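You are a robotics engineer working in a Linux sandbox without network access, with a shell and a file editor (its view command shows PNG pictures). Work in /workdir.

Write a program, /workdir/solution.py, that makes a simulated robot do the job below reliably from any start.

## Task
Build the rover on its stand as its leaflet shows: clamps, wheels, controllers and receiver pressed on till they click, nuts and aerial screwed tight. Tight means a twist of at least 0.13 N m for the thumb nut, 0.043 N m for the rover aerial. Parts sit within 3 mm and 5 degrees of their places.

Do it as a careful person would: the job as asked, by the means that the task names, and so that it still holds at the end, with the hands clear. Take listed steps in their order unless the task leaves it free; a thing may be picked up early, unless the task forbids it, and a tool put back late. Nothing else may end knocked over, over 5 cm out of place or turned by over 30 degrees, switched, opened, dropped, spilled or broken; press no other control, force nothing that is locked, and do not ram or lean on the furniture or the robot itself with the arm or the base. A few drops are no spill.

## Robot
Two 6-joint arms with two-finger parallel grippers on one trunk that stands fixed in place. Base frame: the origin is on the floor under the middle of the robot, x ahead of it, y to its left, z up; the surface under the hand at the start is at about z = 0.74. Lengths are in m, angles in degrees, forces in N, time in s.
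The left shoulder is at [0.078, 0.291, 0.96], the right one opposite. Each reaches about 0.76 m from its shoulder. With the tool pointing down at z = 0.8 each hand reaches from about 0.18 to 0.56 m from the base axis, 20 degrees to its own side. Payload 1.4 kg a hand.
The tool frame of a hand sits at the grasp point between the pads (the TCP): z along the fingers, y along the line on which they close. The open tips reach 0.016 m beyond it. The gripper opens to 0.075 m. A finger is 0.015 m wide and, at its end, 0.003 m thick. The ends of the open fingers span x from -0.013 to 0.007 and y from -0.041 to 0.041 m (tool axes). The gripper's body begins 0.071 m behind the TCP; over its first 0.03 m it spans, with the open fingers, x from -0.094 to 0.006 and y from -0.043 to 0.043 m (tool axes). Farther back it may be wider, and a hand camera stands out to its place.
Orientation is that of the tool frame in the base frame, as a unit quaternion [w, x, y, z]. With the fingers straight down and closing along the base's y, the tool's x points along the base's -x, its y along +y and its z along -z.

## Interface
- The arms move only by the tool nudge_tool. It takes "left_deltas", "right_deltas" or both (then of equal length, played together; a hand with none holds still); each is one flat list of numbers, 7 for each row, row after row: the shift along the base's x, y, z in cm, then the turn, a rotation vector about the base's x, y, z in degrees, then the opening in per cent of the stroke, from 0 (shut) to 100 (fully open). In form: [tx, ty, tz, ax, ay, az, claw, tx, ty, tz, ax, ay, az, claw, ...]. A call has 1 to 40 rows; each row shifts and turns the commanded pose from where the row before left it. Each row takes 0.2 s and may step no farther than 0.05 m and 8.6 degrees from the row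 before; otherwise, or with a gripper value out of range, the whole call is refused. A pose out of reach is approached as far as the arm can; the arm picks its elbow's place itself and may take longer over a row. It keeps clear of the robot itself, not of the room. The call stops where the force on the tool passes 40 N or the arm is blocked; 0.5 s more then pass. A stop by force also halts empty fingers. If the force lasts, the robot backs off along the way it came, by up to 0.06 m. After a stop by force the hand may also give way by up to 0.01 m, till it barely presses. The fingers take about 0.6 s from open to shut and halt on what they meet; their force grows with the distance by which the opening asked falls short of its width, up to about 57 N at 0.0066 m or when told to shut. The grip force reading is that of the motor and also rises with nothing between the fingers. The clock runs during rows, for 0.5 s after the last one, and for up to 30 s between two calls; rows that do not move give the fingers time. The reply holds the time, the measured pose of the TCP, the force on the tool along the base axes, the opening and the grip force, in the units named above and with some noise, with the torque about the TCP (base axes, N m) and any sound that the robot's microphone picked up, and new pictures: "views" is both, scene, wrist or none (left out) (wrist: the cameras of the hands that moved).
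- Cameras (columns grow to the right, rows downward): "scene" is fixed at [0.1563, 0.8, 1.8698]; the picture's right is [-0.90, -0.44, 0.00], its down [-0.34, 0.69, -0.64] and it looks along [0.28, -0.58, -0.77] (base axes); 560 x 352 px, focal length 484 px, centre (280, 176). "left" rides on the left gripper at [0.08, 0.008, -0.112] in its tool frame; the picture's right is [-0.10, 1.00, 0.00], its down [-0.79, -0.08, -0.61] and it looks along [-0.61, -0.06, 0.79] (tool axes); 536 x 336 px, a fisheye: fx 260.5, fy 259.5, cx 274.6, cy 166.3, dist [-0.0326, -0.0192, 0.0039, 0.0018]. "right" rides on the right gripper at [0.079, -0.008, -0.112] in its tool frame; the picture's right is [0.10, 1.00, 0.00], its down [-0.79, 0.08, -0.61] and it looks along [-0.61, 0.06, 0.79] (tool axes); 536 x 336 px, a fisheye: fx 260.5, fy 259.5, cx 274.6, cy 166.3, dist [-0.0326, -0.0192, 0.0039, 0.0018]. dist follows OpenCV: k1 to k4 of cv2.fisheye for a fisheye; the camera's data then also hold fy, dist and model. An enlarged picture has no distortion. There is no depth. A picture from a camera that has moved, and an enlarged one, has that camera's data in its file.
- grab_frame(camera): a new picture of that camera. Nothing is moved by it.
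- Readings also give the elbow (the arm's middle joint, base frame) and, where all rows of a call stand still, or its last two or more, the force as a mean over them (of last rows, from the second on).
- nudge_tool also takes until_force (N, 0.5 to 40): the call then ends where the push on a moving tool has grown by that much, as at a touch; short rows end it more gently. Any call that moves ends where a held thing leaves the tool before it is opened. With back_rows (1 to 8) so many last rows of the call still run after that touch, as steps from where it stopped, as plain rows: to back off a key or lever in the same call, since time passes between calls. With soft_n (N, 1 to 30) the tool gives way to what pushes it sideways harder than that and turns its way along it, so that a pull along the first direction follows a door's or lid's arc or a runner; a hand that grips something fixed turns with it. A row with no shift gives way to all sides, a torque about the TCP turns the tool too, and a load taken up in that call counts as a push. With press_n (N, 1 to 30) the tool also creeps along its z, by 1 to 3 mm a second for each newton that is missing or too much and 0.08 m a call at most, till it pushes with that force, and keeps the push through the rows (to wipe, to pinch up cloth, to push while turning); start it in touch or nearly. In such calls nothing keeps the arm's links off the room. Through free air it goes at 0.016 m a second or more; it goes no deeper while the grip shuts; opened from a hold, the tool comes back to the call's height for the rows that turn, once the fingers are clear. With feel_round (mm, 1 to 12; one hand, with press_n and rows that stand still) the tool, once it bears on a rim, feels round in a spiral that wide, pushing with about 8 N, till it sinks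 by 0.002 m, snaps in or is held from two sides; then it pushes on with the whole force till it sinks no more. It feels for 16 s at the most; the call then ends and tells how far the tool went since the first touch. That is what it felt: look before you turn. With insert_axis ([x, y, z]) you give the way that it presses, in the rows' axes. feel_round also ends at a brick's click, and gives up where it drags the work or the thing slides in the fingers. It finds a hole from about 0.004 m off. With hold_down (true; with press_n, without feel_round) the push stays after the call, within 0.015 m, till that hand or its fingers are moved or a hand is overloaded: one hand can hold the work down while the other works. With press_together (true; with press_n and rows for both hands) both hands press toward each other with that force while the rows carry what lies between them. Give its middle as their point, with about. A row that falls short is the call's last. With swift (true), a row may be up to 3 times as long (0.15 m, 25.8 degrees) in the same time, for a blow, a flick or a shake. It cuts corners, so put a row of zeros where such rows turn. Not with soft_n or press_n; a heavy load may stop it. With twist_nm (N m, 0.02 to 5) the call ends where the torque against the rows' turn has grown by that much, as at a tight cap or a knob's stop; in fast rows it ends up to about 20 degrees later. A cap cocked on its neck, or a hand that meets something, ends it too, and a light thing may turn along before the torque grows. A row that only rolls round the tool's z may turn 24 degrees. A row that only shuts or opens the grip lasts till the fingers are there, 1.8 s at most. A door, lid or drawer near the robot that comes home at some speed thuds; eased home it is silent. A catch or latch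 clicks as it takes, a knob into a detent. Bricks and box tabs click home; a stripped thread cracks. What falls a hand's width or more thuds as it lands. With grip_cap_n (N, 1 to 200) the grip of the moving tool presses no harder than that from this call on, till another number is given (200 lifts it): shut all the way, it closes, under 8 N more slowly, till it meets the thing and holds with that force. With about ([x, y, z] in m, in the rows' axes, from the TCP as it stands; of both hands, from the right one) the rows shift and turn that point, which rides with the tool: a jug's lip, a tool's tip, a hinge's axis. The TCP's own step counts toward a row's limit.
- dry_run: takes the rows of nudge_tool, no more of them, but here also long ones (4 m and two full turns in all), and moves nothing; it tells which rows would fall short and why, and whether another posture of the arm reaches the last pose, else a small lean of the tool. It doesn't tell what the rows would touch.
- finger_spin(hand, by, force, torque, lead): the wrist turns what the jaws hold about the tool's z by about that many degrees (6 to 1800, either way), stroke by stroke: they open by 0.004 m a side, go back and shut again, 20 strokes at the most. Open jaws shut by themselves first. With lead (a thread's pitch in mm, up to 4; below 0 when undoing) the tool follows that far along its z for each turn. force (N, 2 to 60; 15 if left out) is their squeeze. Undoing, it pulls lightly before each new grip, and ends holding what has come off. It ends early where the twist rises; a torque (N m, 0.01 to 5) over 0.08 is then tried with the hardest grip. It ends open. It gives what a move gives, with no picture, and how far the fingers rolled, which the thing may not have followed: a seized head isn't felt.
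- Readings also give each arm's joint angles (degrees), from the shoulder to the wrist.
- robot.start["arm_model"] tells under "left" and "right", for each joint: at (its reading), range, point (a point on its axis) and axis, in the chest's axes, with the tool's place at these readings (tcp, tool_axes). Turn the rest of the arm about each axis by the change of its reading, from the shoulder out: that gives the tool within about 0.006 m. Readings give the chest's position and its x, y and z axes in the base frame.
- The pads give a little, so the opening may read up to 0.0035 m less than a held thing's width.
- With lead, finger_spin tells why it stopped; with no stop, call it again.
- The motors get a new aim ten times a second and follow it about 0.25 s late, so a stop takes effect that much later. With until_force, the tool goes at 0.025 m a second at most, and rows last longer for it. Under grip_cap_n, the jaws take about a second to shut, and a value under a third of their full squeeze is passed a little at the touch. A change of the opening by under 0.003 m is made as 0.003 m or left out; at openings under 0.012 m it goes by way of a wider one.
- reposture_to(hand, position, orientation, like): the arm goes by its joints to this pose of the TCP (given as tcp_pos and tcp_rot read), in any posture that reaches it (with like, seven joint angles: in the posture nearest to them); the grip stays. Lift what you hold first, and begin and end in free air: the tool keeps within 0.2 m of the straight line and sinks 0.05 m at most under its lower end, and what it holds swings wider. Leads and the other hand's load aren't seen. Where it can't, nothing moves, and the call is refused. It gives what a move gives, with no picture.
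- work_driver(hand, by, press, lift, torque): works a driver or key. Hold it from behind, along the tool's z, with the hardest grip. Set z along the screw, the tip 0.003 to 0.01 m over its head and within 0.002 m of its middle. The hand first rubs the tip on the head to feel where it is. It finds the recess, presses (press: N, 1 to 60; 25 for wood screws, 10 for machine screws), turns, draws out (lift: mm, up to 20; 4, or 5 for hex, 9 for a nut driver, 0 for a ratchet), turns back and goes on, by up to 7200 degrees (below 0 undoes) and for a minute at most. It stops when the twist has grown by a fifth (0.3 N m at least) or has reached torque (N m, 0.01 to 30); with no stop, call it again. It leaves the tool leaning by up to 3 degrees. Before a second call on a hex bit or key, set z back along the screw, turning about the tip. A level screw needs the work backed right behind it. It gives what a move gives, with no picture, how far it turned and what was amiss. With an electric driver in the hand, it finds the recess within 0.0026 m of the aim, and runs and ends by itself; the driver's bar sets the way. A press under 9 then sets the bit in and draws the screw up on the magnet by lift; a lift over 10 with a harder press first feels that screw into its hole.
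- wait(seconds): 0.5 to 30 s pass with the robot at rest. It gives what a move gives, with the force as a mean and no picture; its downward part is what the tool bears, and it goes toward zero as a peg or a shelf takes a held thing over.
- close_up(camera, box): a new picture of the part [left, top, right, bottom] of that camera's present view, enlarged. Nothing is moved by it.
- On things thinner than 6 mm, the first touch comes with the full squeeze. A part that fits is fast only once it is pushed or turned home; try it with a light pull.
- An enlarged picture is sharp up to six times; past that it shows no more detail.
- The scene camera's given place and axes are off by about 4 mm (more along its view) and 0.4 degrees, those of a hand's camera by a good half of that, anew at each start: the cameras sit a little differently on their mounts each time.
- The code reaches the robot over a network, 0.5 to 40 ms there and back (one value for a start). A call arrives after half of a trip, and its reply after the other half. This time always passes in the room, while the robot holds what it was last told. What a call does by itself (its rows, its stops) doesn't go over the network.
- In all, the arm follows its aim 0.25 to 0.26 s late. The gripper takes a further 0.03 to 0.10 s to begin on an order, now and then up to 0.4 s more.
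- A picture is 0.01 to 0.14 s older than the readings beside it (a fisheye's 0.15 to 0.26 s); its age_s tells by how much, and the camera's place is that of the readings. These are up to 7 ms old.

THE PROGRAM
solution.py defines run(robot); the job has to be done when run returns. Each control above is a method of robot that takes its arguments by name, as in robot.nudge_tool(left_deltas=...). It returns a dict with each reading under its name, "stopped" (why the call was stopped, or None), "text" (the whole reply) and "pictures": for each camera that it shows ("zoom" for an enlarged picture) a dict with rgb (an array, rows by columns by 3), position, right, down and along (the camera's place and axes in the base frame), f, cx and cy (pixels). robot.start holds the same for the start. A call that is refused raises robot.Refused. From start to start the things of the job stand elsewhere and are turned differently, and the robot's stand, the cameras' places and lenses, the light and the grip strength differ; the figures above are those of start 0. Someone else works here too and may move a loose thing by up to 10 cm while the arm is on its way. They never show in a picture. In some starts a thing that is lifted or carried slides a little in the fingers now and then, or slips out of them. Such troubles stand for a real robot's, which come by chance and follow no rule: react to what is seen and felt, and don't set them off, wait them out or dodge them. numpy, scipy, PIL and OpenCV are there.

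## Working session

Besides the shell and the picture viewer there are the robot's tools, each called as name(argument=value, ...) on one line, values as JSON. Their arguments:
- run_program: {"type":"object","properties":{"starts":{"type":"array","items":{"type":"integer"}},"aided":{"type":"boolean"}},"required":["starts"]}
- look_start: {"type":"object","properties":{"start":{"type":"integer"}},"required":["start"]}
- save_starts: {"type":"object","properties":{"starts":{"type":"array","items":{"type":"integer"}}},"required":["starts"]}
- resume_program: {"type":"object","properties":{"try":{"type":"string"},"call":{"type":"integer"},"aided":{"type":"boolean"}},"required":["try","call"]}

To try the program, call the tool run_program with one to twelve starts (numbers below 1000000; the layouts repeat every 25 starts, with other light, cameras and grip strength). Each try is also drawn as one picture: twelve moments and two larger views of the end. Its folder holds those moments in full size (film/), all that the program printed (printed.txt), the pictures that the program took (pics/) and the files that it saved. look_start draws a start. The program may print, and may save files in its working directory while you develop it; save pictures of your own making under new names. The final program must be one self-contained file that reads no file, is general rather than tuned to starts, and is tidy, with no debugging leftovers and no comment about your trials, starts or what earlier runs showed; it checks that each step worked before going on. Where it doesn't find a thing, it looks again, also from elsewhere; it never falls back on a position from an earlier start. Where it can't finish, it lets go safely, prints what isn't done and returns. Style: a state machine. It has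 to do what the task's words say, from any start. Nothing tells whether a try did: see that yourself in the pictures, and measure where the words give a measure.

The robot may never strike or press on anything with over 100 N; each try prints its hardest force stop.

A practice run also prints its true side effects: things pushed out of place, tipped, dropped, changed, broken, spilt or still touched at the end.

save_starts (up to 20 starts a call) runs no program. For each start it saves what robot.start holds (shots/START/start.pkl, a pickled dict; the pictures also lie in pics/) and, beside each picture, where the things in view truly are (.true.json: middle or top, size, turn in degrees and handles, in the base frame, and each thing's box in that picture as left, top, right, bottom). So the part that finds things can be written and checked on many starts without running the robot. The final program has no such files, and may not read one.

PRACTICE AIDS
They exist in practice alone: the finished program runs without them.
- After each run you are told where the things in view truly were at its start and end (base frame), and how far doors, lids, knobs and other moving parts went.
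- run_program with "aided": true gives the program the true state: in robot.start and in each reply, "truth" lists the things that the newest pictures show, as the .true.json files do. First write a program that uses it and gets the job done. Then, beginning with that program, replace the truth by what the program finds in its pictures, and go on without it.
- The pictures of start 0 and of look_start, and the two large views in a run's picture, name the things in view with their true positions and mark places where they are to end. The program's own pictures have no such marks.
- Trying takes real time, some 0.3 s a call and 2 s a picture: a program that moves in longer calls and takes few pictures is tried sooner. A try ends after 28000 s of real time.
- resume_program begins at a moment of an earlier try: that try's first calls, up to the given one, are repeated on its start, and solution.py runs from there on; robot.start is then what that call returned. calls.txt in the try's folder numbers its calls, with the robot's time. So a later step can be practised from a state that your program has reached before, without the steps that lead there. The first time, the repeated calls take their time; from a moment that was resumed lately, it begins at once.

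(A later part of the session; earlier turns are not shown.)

```bash
cd /workdir; wc -l src/*.py; cat src/a_geometry.py src/b_models.py
```

```text
   179 src/a_geometry.py
   128 src/b_models.py
   267 src/c_vision.py
   272 src/d_arms.py
   174 src/e_world.py
   343 src/f_plan.py
   305 src/g_job.py
   483 src/h_skills.py
   217 src/i_machine.py
  2368 total
"""Builds the rover on its stand, step by step as its leaflet shows.

The arms read their own pose some degrees off, so everything is guided by sight: solid models of the parts
are fitted to the edges in enlarged pictures, and each sight of the chassis improves the arms' calibration.
Poses are 4 x 4 matrices in metres; angles are in degrees; the models are written in millimetres.
"""
import contextlib
import functools
import itertools
from types import SimpleNamespace

import cv2
import numpy as np
from scipy.spatial import cKDTree
from scipy.spatial.transform import Rotation

MM = 0.001
UP = np.array([0.0, 0.0, 1.0])
TABLE = 0.74
STAND = 0.0325
SIDE = {'left': 1, 'right': -1}


# ---------------------------------------------------------------- poses

def rx(a):
    c, s = np.cos(np.radians(a)), np.sin(np.radians(a))
    return np.array([[1, 0, 0], [0, c, -s], [0, s, c]])


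def ry(a):
    c, s = np.cos(np.radians(a)), np.sin(np.radians(a))
    return np.array([[c, 0, s], [0, 1, 0], [-s, 0, c]])


def rz(a):
    c, s = np.cos(np.radians(a)), np.sin(np.radians(a))
    return np.array([[c, -s, 0], [s, c, 0], [0, 0, 1]])


def pose(R=None, p=(0, 0, 0)):
    M = np.eye(4)
    M[:3, 3] = p
    if R is not None:
        M[:3, :3] = R
    return M


def shift(x=0.0, y=0.0, z=0.0):
    """A pure shift, given in millimetres."""
    return pose(None, np.array([x, y, z]) * MM)


def nudged(M, step):
    """A pose, or a stack of poses, shifted along the base's axes."""
    M = M.copy()
    M[..., :3, 3] += step
    return M


def inv(M):
    return pose(M[:3, :3].T, -M[:3, :3].T @ M[:3, 3])


def move(M, points):
    return points @ M[:3, :3].T + M[:3, 3]


def turn_vector(R):
    return np.degrees(Rotation.from_matrix(R).as_rotvec())


def turn_matrix(v):
    return cv2.Rodrigues(np.radians(np.asarray(v, float)))[0]


def small_pose(x):
    """The pose of six numbers: a turn in degrees and a shift in millimetres."""
    return pose(turn_matrix(x[:3]), np.asarray(x[3:]) * MM)


def six_numbers(M):
    return np.r_[turn_vector(M[:3, :3]), M[:3, 3] / MM]


def carry_over(M):
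    """Takes the six numbers of a small motion from the frame M to the frame that M is given in."""
    R = M[:3, :3]
    return np.block([[R, np.zeros((3, 3))], [np.cross(M[:3, 3] / MM, R.T).T * np.pi / 180, R]])


def doubt(sigmas, frame=np.eye(4)):
    """The covariance of six independent errors that are given in the axes of frame."""
    A = carry_over(frame) * np.asarray(sigmas, float)
    return A @ A.T


def level(M):
    """The frame at M's origin with the base's axes, as seen from M."""
    return inv(M) @ pose(None, M[:3, 3])


def square_to(v):
    """Two unit vectors at right angles to v and to each other."""
    return np.linalg.svd(v[None])[2][1:]


def heading(v):
    return np.degrees(np.arctan2(v[1], v[0]))


def wrap(a):
    return (a + 180) % 360 - 180


def tool_axes(yaw, lean, side=0.0):
    """Fingers down and camera behind, leaned outward about the closing line, then sideways, then turned."""
    return rz(yaw) @ ry(-lean) @ rx(side) @ np.diag([-1.0, 1.0, -1.0])


# ---------------------------------------------------------------- the arm's kinematics

UPPER, FORE, ELBOW_STEP, WRIST, HAND, CRANK = 0.264, 0.245, 0.06, 0.074, 0.1657, 0.044
LOW = np.array([-75.0, -88, 22, -88, 2, -118])
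HIGH = np.array([75.0, 118, 150, 88, 178, 118])


def shoulder(hand):
    return np.array([0.06, 0.3 * SIDE[hand], 0.96])


def links(hand, q):
    """The frames after each joint, and last the TCP."""
    s = SIDE[hand]
    steps = [pose(rz(-s * q[0]), shoulder(hand)), pose(ry(q[1]), (0.02, 0, 0)), pose(ry(q[2]), (0, 0, UPPER)),
             pose(ry(q[3]), (-ELBOW_STEP, 0, FORE)), pose(rx(-s * (q[4] - 90)), (0, 0, WRIST)), pose(rz(-s * q[5])),
             pose(None, (CRANK, 0, HAND))]
    return list(itertools.accumulate(steps, np.matmul))


def forward(hand, q):
    return links(hand, q)[-1]


def inverse(hand, M, least_elbow=0.0):
    """The joint angles for a TCP pose, or for a stack of them. Out of reach, the elbow comes out as straight as it may."""
    s, x, z = SIDE[hand], M[..., :3, 0].T, M[..., :3, 2].T
    w = (M[..., :3, 3] - shoulder(hand)).T - HAND * z - CRANK * x
    yaw = np.arctan2(w[1], w[0])
    (x_out, x_side), (z_out, z_side) = ((np.cos(yaw) * v[0] + np.sin(yaw) * v[1],
                                         np.cos(yaw) * v[1] - np.sin(yaw) * v[0]) for v in (x, z))
    pitch, swing = np.arctan2(z_out, z[2]) % (2 * np.pi), np.arcsin(np.clip(z_side, -1, 1))
    roll = np.arctan2(np.cos(swing) * x_side - np.sin(swing) * (np.sin(pitch) * x_out + np.cos(pitch) * x[2]),
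                      np.cos(pitch) * x_out - np.sin(pitch) * x[2])
    out, up = np.hypot(w[0], w[1]) - 0.02 - WRIST * np.sin(pitch), w[2] - WRIST * np.cos(pitch)
    fore, kink = np.hypot(FORE, ELBOW_STEP), np.arctan2(ELBOW_STEP, FORE)
    bend = np.arccos(np.clip((out ** 2 + up ** 2 - UPPER ** 2 - fore ** 2) / (2 * UPPER * fore), -1, 1))
    bend = np.maximum(bend, np.radians(least_elbow) - kink)
    lift = np.arctan2(out, up) - np.arctan2(fore * np.sin(bend), UPPER + fore * np.cos(bend))
    elbow = bend + kink
    return np.degrees([-s * yaw, lift, elbow, pitch - lift - elbow, np.pi / 2 + s * swing, -s * roll]).T


def reachable(hand, M):
    """The pose nearest to M that the joints' ranges allow; a little of the tool's direction is given up before its place."""
    nearest = M
    for attempt in range(5):
        P = forward(hand, np.clip(inverse(hand, pose(nearest[:3, :3], M[:3, 3]), LOW[2]), LOW, HIGH))
        if attempt and np.linalg.norm((P - M)[:3, :3]) > 0.2:
            break
        nearest = P
    return nearest


def joint_motions(hand, q, frame):
    """For each joint (a column), the six numbers of the motion that one degree gives, in the axes of frame."""
    s, back = -SIDE[hand], inv(frame)
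    return np.array([sign * carry_over(back @ link)[:, axis]
                     for link, axis, sign in zip(links(hand, q), (2, 1, 1, 1, 0, 2), (s, 1, 1, 1, s, s))]).T
from a_geometry import *  #dev


# ---------------------------------------------------------------- solid models

class Solid:
    """A convex body between two matching polygons. An unseen one only hides and blocks."""

    def __init__(self, lower, upper, paint, seen=True):
        lower, upper = np.array(lower, float) * MM, np.array(upper, float) * MM
        n = len(lower)
        i = np.arange(n)
        j = (i + 1) % n
        self.corners = np.vstack([lower, upper])
        self.centre = self.corners.mean(0)
        self.radius = np.linalg.norm(self.corners - self.centre, axis=1).max()
        caps = [np.cross(p - p.mean(0), p[j] - p.mean(0)).sum(0) for p in (lower, upper)]
        normals = np.vstack([caps, np.cross(upper[j] - lower, upper - lower[j])])
        normals /= np.linalg.norm(normals, axis=1)[:, None]
        anchors = np.vstack([lower[0], upper[0], lower])
        self.normals = normals * np.sign(((anchors - self.centre) * normals).sum(1))[:, None]
        self.offsets = (anchors * self.normals).sum(1)
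        self.edges = np.vstack([np.c_[i, j, 0 * i, 2 + i], np.c_[n + i, n + j, 0 * i + 1, 2 + i],
                                np.c_[j, n + j, 2 + i, 2 + j]])
        self.sharp = (normals[self.edges[:, 2]] * normals[self.edges[:, 3]]).sum(1) ** 2 < 0.72
        self.paint, self.seen = paint, seen

    def moved(self, M):
        return Solid(*np.split(move(M, self.corners) / MM, 2), self.paint, self.seen)


def span(half, at=0.0):
    return at - half, at + half


def taper(lower, upper, zs, paint, seen=True):
    """A body between two upright rectangles, each given as (xs, ys)."""
    rings = [[(xs[0], ys[0], z), (xs[1], ys[0], z), (xs[1], ys[1], z), (xs[0], ys[1], z)]
             for (xs, ys), z in zip((lower, upper), zs)]
    return Solid(*rings, paint, seen)


def box(xs, ys, zs, paint, seen=True):
    return taper((xs, ys), (xs, ys), zs, paint, seen)


def rod(radii, zs, paint, x=0.0, sides=24, seen=True):
    a = np.arange(sides) * 2 * np.pi / sides
    rings = [np.c_[x + r * np.cos(a), r * np.sin(a), 0 * a + z] for r, z in zip(np.broadcast_to(radii, 2), zs)]
    return Solid(*rings, paint, seen)


def fence(x, inner, outer, zs, paint, y=0.0):
    return ([box(span(outer[0], x), (y + s * inner[1], y + s * outer[1]), zs, paint) for s in (-1, 1)]
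            + [box((x + s * inner[0], x + s * outer[0]), span(outer[1], y), zs, paint) for s in (-1, 1)])


AXLE, POST, POST_TOP, STUD_TOP, SOCKET_TOP = 62.1, 43.55, 33.2, 44.9, 20.35
WALL_INSIDE, WALL_TOP = 49.3, 15.6
DECK_FLOOR, MAST, MAST_FOOT, MAST_TOP = 3.0, 73.1, 8.2, 14.7
CONTROLLER_X, RECEIVER_X = 15.95, -71.45


def chassis_model():
    solids = [box(span(91.8), span(52.07), (-2.6, 0), 'dark'), box((-92, -88.3), span(51.9), (0, 6.4), 'orange'),
              *fence(0, (35.5, 18), (37.7, 20.2), (0, 5.4), 'dark')]
    for s in (-1, 1):
        wall = (s * WALL_INSIDE, s * 52.07)
        solids += [box(span(AXLE - 4.6), wall, (0, WALL_TOP), 'dark'),
                   *fence(s * AXLE, (7.46, 3.1), (10.04, 6.04), (0, SOCKET_TOP), 'dark'),
                   rod(4.55, (0, POST_TOP), 'brass', s * POST, 6),
                   rod(2.5, (POST_TOP, STUD_TOP - 1.5), 'steel', s * POST),
                   rod((2.5, 1.5), (STUD_TOP - 1.5, STUD_TOP), 'steel', s * POST),
                   box(span(25.9), (s * 52.7, s * 59.9), (-32.5, 4.7), 'wood'),
                   box((s * 92.2, s * 98.4), span(16.9), (-32.5, 4.7), 'wood')]
        for e in (-1, 1):
            solids += [box((e * (AXLE + 4.6), e * 88), wall, (0, WALL_TOP), 'dark'),
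                       box(span(4.6, e * AXLE), wall, (0, 5), 'dark')]
            solids += [box((e * AXLE + k * 10.43, e * AXLE + k * 13), (s * 6.5, s * WALL_INSIDE), (0, 7), 'dark')
                       for k in (-1, 1)]
    return solids


MODELS = {
    'chassis': chassis_model(),
    'motor': [rod((9, 10), (-28.5, -27.5), 'black'), rod(10, (-27.5, -24.7), 'black'), rod(10, (-24.7, -19.6), 'steel'),
              rod(10, (-19.6, -9.7), 'red'), rod(10, (-9.7, -3.6), 'steel'),
              box(span(9.7), span(9.7), (-3.6, 12.85), 'brass'), rod(3.5, (12.85, 18.1), 'brass'),
              rod(2.5, (18.1, 27), 'steel'), rod((2.5, 1.5), (27, 28.5), 'steel')],
    'clamp': [box(span(38), span(8.1), (0, 8.9), 'orange'), box(span(3.05), span(7.1), (-10.8, 0), 'orange'),
              taper((span(1.85), span(5.9)), (span(3.05), span(7.1)), (-12, -10.8), 'orange')],
    'wheel': [rod(27.5, span(7.9), 'black', sides=48), rod(19.45, span(9.82), 'yellow', sides=36),
              rod(2.6, (-9.84, -5), 'hole'), *[rod((26.6, 25.65), (s * 7.9, s * 9.8), 'black', sides=48) for s in (-1, 1)]],
    'battery': [box(span(34.9), span(17.4), (0, 18.7), 'blue')],
    'deck': [box(span(88), span(26), (0, DECK_FLOOR), 'blue'),
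             *[box(span(88), (s * 23.7, s * 26), (DECK_FLOOR, 9.5), 'blue') for s in (-1, 1)],
             *[s for x in (CONTROLLER_X, -CONTROLLER_X) for s in fence(x, (11.35, 15.85), (13.6, 18.1), (DECK_FLOOR, 7.3), 'blue')],
             *fence(RECEIVER_X, (10.85, 17.3), (13.05, 19.55), (DECK_FLOOR, 7.3), 'blue'),
             *[rod(3, (0.01, DECK_FLOOR + 0.01), 'hole', s * POST) for s in (-1, 1)],
             rod(6.5, (DECK_FLOOR, MAST_FOOT), 'brass', MAST, 6), rod(2.5, (MAST_FOOT, MAST_TOP - 1.5), 'steel', MAST),
             rod((2.5, 1.5), (MAST_TOP - 1.5, MAST_TOP), 'steel', MAST)],
    'nut': [rod(9.85, (3.15, 13), 'red'), rod(6.15, (0, 3.15), 'red'), rod(2.8, (1, 13.02), 'hole')],
    'controller': [box(span(15.45), span(10.75), (0, 7.4), 'red'), box(span(13.45), span(9.8), (7.4, 8.7), 'steel'),
                   *[box(span(0.47, 3.71 * k), span(9.8), (8.7, 16.1), 'steel') for k in np.arange(-3.5, 4)]],
    'receiver': [box(span(16.9), span(10.9), (0, 13.55), 'dark'), box((-14.95, 6), span(9), (13.55, 13.57), 'white')],
    'aerial': [rod(6.3, (0, 28.7), 'black'), rod((6.3, 4.25), (28.7, 34.2), 'black'), rod((4.25, 3.5), (34.2, 77.6), 'black'),
               rod((3.5, 2.35), (77.6, 80), 'black')],
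    'holder': [box(span(20), span(20), (0, 2.7), 'wood'), *fence(0, (7.8, 7.8), (12.2, 12.2), (2.7, 13.9), 'wood')],
    'rack': [box((-33, 139), span(48), (0, 5), 'wood'), *fence(73, (8.3, 4.4), (15, 11), (5, 16.7), 'wood'),
             rod(2.2, (5, 14), 'wood', 122, 8),
             *[s for y in (-26, 26) for s in fence(0, (22, 11.5), (25.5, 15), (5, 10), 'wood', y)]],
}
CONTENTS = {'rack': [('wheel', pose(rx(-90), (0, y * MM, 32.3 * MM))) for y in (-26, 26)],
            'holder': [('aerial', shift(z=2.7))]}

FINGER = [((-5.6, 6), (0, 2.8), 16), ((-22, 6), (0, 6.4), -5.5), ((-40.5, 6), (0.85, 15.8), -30),
          ((-94, 6), (3, 27), -70)]
PALM = [box((-100, 6.5), span(45), (-102, -70), 'finger', False),
        box((-100, -14), span(30), (-200, -102), 'finger', False),
        box((-14, 80), span(14), (-136, -124), 'finger', False),
        box(span(14, 84), span(22), (-132, -104), 'finger', False)]


@functools.lru_cache(64)
def fingers(width, paint='finger'):
    """The two fingers in the tool's frame, at an opening given in metres."""
    sides = [[((xs, [s * (y + width / MM / 2) for y in ys]), z) for xs, ys, z in FINGER] for s in (-1, 1)]
    return [taper(a[0], b[0], (a[1], b[1]), paint, b[1] > -40) for rings in sides for a, b in zip(rings, rings[1:])]
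```

```bash
cd /workdir; cat src/d_arms.py
```

```text
from c_vision import *  #dev


# ---------------------------------------------------------------- the arms and their calibration

STROKE = 0.075
PLAY = 0.11
HOME = np.array([0, 10, 90, 80, 90, 0.0])
LAG = np.array([0.11, 0.33, 0.16, 0.13, 0.14, 0.14])
STIFFNESS = np.array([1.4, 1.4, 1.4, 0.175, 0.175, 0.175])
MOST_LAG, MOST_FORCE = 21, 34
ELBOW_ROOM, ELBOW_STEADY = 30, 55
PRESSES = (5, 12, 18, 24, 28, 32)
SLANTS = np.array([r * rz(a)[:2, 0] for r in np.arange(0, 0.36, 0.025) for a in range(0, 360, 15)])


class Trouble(Exception):
    """A step did not come off as planned."""


def steps_between(A, B, length, angle):
    """Poses on the straight way from A to B, at most that many metres and degrees apart."""
    way, turn = B[:3, 3] - A[:3, 3], turn_vector(B[:3, :3] @ A[:3, :3].T)
    n = int(max(np.linalg.norm(way) / length, np.linalg.norm(turn) / angle)) + 1
    return [pose(turn_matrix(turn * k / n) @ A[:3, :3], A[:3, 3] + way * k / n) for k in range(1, n + 1)]


def gap(A, B):
    """The turn (degrees) and the shift (millimetres) from A to B, along the base's axes."""
    return np.r_[turn_vector(B[:3, :3] @ A[:3, :3].T), (B[:3, 3] - A[:3, 3]) / MM]


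def beyond(M, x):
    """The pose whose gap from M is x."""
    return pose(turn_matrix(x[:3]) @ M[:3, :3], M[:3, 3] + x[3:] * MM)


class Arm:
    """One arm. 'read' and 'aim' are poses as the robot counts them; all others are true poses."""

    def __init__(self, hand, robot):
        self.hand, self.robot = hand, robot
        self.calibration, self.play, self.yaw = Calibration(hand), 0.0, None
        self.claw, self.load, self.sag, self.clicked, self.popped = 100.0, None, np.zeros(3), False, False
        self.lens = {k: robot.start['pictures'][hand][k] for k in ('f', 'cx', 'cy')}
        self.update(robot.start)
        self.aim, self.adrift, self.other, self.tried = self.read, False, None, []
        self.mount = inv(self.read) @ camera_pose(robot.start['pictures'][hand])

    def update(self, reply):
        w, x, y, z = reply[self.hand + '_tcp_rot']
        self.read = pose(Rotation.from_quat([x, y, z, w]).as_matrix(), reply[self.hand + '_tcp_pos'])
        self.q = np.delete(np.array(reply[self.hand + '_joint angles'], float), 2)
        self.width = reply[self.hand + '_grip_width']
        self.force = np.array(reply.get(self.hand + '_mean force', reply[self.hand + '_wrist_force']), float)
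        self.torque = np.array(reply[self.hand + '_torque'], float)
        yaw = inverse(self.hand, self.read)[0]
        self.play = float(np.clip(self.play - (yaw - (self.yaw or yaw)), -PLAY, PLAY))
        self.yaw = yaw

    @property
    def pose(self):
        return self.calibration.tool(self)

    def joints(self, M):
        """The joint readings at which the tool truly stands at a pose, or at each of a stack of poses."""
        base, tool = self.calibration.ends()
        return inverse(self.hand, inv(base) @ M @ inv(tool)) - self.calibration.offsets(self.play)

    def at(self, q):
        base, tool = self.calibration.ends()
        return base @ forward(self.hand, q + self.calibration.offsets(self.play)) @ tool

    def room(self, M, elbow=ELBOW_ROOM):
        """How many degrees the joints keep from their ends at a pose, or at a stack of poses; below 0 is out of reach."""
        q = self.joints(M)
        return np.minimum(np.minimum(q - LOW, HIGH - q).min(-1), q[..., 2] + min(self.calibration.x[2], 0) - elbow)

    def strain(self, T, room):
        """The cost of tool poses: it grows near the ends of the arm's reach, and near poses that this step has tried."""
        apart = [((T - M)[..., :3, :] / (0.3, 0.3, 0.3, 0.015)) ** 2 for M in self.tried]
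        return 1.5 * np.exp(-np.abs(room) / 8) + sum(2 * np.exp(-d.sum((-1, -2))) for d in apart)

    def restate_aim(self):
        """Gives the robot the aim outright: a call that ends early leaves it with one that the readings do not show."""
        x, y, z, w = Rotation.from_matrix(self.aim[:3, :3]).as_quat().tolist()
        self.adrift = False
        with contextlib.suppress(self.robot.Refused):
            self.update(self.robot.reposture_to(hand=self.hand, position=self.aim[:3, 3].tolist(), orientation=[w, x, y, z],
                                                like=np.insert(inverse(self.hand, self.aim), 2, 0).tolist()))

    def send(self, aims, still=0, **options):
        """Plays aims as rows, then stands still; returns why the call ended early, if it did."""
        if self.adrift:
            self.restate_aim()
        rows = []
        for M in aims:
            for way in steps_between(self.aim, M, 0.048, 8.4):
                for step in steps_between(self.aim, reachable(self.hand, way), 0.049, 8.5):
                    x = gap(self.aim, step)
                    rows.append([*(x[3:] / 10), *x[:3], self.claw])
                    self.aim = step
        rows += [[0, 0, 0, 0, 0, 0, self.claw]] * still
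        for i in range(0, len(rows), 40):
            deltas = {self.hand + '_deltas': [float(v) for row in rows[i:i + 40] for v in row]}
            reply = self.robot.nudge_tool(**deltas, **options)
            self.update(reply)
            self.clicked |= any(word in str(reply.get('heard')) for word in ('snap', 'click'))
            self.popped |= 'pop' in str(reply.get('heard'))
            stopped = reply['stopped'] or ('out of reach' in reply['text'] or self.q[2] < 12) and 'fell short'
            if stopped:
                self.aim, self.adrift, self.other.adrift = reachable(self.hand, self.read), True, True
                return stopped
        return None

    def led(self, poses):
        """Aims for a way through poses, with each joint led by as much as its friction holds it back."""
        q = self.joints(np.array([self.pose, *poses]))
        ways = np.diff(q, axis=0)
        return [nudged(forward(self.hand, a), self.sag) for a in q[1:] + LAG * np.tanh(ways * len(ways) / 0.08)]

    def follow(self, poses, still=1):
        stopped = self.send(self.led(poses), still)
        if stopped and 'left the tool' in stopped and not self.load:
            stopped = self.send(self.led(poses[np.argmin([np.abs(gap(self.pose, M)).sum() for M in poses]):]), still)
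        if stopped:
            raise Trouble(f'the {self.hand} arm {stopped}')

    def line(self, M, step=0.012, still=1):
        self.follow(steps_between(self.pose, M, step, 400 * step), still)

    def come_to_rest(self):
        """Stretched far out, an arm goes on moving after its call has ended; this waits until it stands."""
        for _ in range(4 if self.q[2] < ELBOW_STEADY else 0):
            before = self.read
            self.send([], 1)
            if np.abs(gap(before, self.read)[3:]).max() < 1:
                break

    def allow_for(self, miss):
        self.sag = np.clip(self.sag + 0.4 * miss, -2.5 * MM, 2.5 * MM)

    def settle(self, M, slack, point=np.eye(4), tries=3):
        """Goes to M anew until a frame on the tool rests within slack (millimetres along the base's axes) of its place."""
        for _ in range(tries):
            self.come_to_rest()
            miss = (M @ point - self.pose @ point)[:3, 3]
            if (np.abs(miss) < np.array(slack) * MM).all():
                break
            self.allow_for(miss)
            self.line(M, still=0)

    def motions(self, M, point):
        """How each joint moves a point on the tool, which stands at M."""
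        at = inv(self.calibration.ends()[0]) @ pose(None, point)
        return joint_motions(self.hand, self.joints(M) + self.calibration.offsets(self.play), at)

    def pushing(self, M, force, point, twist=0.0):
        """The aim that makes the soft joints, held at M, press with force (N) at point and twist about the vertical."""
        motions = self.motions(M, point)
        torques = motions[3:].T @ np.asarray(force, float) * MM * 180 / np.pi + motions[2] * twist
        return forward(self.hand, self.joints(M) + torques / STIFFNESS)

    def straightest(self, M, push, point, force):
        """A force with that part along push, slanted no more than is needed to keep the wrist's lag behind its aim
        moderate and the aim within the joints' ranges; and the share by which it still goes beyond that."""
        motions = self.motions(M, point)
        forces = force * (push + SLANTS @ square_to(push))
        bends = forces @ motions[3:] * MM * 180 / np.pi / STIFFNESS
        q = self.joints(M) + bends
        shares = np.max([np.linalg.norm(bends @ motions[:3].T, axis=1) / MOST_LAG, np.linalg.norm(forces, axis=1) / MOST_FORCE,
                         1 + np.maximum(LOW - q, q - HIGH).max(1).clip(0) / 6], axis=0)
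        return forces[shares.argmin()], shares.min() - 1

    def lean_on(self, M, force, point, steps=2, still=1):
        """Leans, held at the tool pose M, with a force at a point."""
        way = gap(self.aim, self.pushing(M, force, point))
        return self.send([beyond(self.aim, way * k / steps) for k in range(1, steps + 1)], still)

    def press(self, M, push, point, forces=PRESSES):
        """Presses at a point along the direction push, ever harder, until something clicks. Each press eases off
        within its call, since an arm that ends a call far behind its aim counts as blocked."""
        light = forces[0] * push
        self.lean_on(M, light, point)
        for force, excess in (self.straightest(M, push, point, f) for f in forces[1:]):
            if self.clicked or excess > 0.7 or np.linalg.norm(np.cross(gap(M, self.pose)[3:], push)) > 7:
                break
            if self.send([self.pushing(M, light + k * (force - light), point) for k in (0.25, 0.5, 0.7, 0.85, 1, 1, 1, 0.6, 0.25, 0)]):
                break
            say('     press', force, excess, gap(M, self.pose), self.force)  #dev
        self.lean_on(M, 0.5 * push, point, steps=3)

    def open_to(self, width, still=2, **options):
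        self.claw = float(np.clip(100 * width / STROKE, 0, 100))
        self.send([], still, **options)

    def look(self, centre, radius):
        """An enlarged picture of the ball of that radius round a point."""
        self.come_to_rest()
        p = move(inv(self.pose @ self.calibration.mount @ self.mount), np.asarray(centre, float))
        angle, half = np.arctan2(np.hypot(p[0], p[1]), p[2]), self.lens['f'] * np.arctan(radius / np.linalg.norm(p))
        uv = self.lens['f'] * angle * (1 - 0.04 * angle ** 2) * p[:2] / (np.hypot(p[0], p[1]) + 1e-9)
        half = np.clip(half, 42, 166)
        uv = np.clip(uv + (self.lens['cx'], self.lens['cy']), half, np.array([536, 336]) - half)
        reply = self.robot.close_up(camera=self.hand, box=[int(v) for v in (*(uv - half), *(uv + half))])
        view = view_of(reply['pictures']['zoom'])
        view.arm, view.q, view.play, view.read, view.width = self, self.q, self.play, self.read, self.width
        view.local = inv(self.read) @ view.pose
        view.pose, view.tool = self.calibration.camera(view), inv(self.calibration.mount @ view.local)
        return view


class Calibration:
    """What one arm misreads: six joint offsets, its base's pose, a turn of its camera and a shift of its tool."""

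    def __init__(self, hand):
        self.hand, self.sights, self.x, self.camera_shift = hand, [], np.zeros(18), np.zeros(3)
        self.pivot, hidden = pose(None, forward(hand, HOME)[:3, 3]), np.eye(18)
        hidden[9:12, :6] = -joint_motions(hand, HOME, self.pivot)[3:]
        spread = hidden * [1, 0.8, 0.8, 3.5, 2.5, 3, 0.7, 0.7, 0.05, 10, 10, 5, 0.25, 0.25, 0.25, 1, 1, 2]
        self.covariance = spread @ spread.T
        self.prior = np.linalg.inv(self.covariance)

    def offsets(self, play):
        return self.x[:6] + np.r_[play, np.zeros(5)]

    def ends(self):
        """The errors of base and tool, as motions."""
        return self.pivot @ small_pose(self.x[6:12]) @ inv(self.pivot), shift(*self.x[15:])

    @property
    def mount(self):
        """The camera's error, as a motion in the tool's frame."""
        return pose(turn_matrix(self.x[12:15])) @ pose(None, self.camera_shift)

    def tool(self, state):
        """The true pose that goes with a reading."""
        base, tool = self.ends()
        return base @ forward(self.hand, state.q + self.offsets(state.play)) @ inv(forward(self.hand, state.q)) @ state.read @ tool

    def camera(self, view):
        return self.tool(view) @ self.mount @ view.local

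    def slopes(self, view, frame):
        """How a thing at frame seems to move in the view for each number, and the noise that no number explains."""
        tool = inv(frame) @ self.tool(view)
        J = -np.c_[joint_motions(self.hand, view.q + self.offsets(view.play), inv(self.ends()[0]) @ frame),
                   carry_over(inv(frame) @ self.pivot), carry_over(tool)]
        return J, 0.003 * np.outer(J[:, 0], J[:, 0]) + doubt([0.06, 0.06, 0.06, 0.3, 0.3, 0.3], tool)

    def doubt(self, view, frame):
        """The covariance of where the view shows a thing that stands at frame."""
        J, noise = self.slopes(view, frame)
        return J @ self.covariance @ J.T + noise

    def add(self, view, frame, fit):
        """Learns from the sight of a thing whose place is known."""
        sight = SimpleNamespace(q=view.q, play=view.play, read=view.read, local=view.local, frame=frame, pose=fit.pose,
                                covariance=np.linalg.inv(fit.information + 1e-3 * np.eye(6)))
        self.sights = self.sights[:8] + self.sights[8:][-14:] + [sight]
        for _ in range(3 if len(self.sights) < 8 else 1):
            information, pull = self.prior.copy(), -self.prior @ self.x
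            for sight in self.sights:
                J, noise = self.slopes(sight, sight.frame)
                miss = six_numbers(inv(sight.frame) @ self.camera(sight) @ sight.pose)
                noise = noise + sight.covariance
                odd = miss @ np.linalg.solve(noise + J @ self.covariance @ J.T, miss)
                weight = np.linalg.inv(noise) / max(1.0, odd / 15)
                information += J.T @ weight @ J
                pull += J.T @ weight @ miss
            self.covariance = np.linalg.inv(information)
            self.x = self.x + self.covariance @ pull
```

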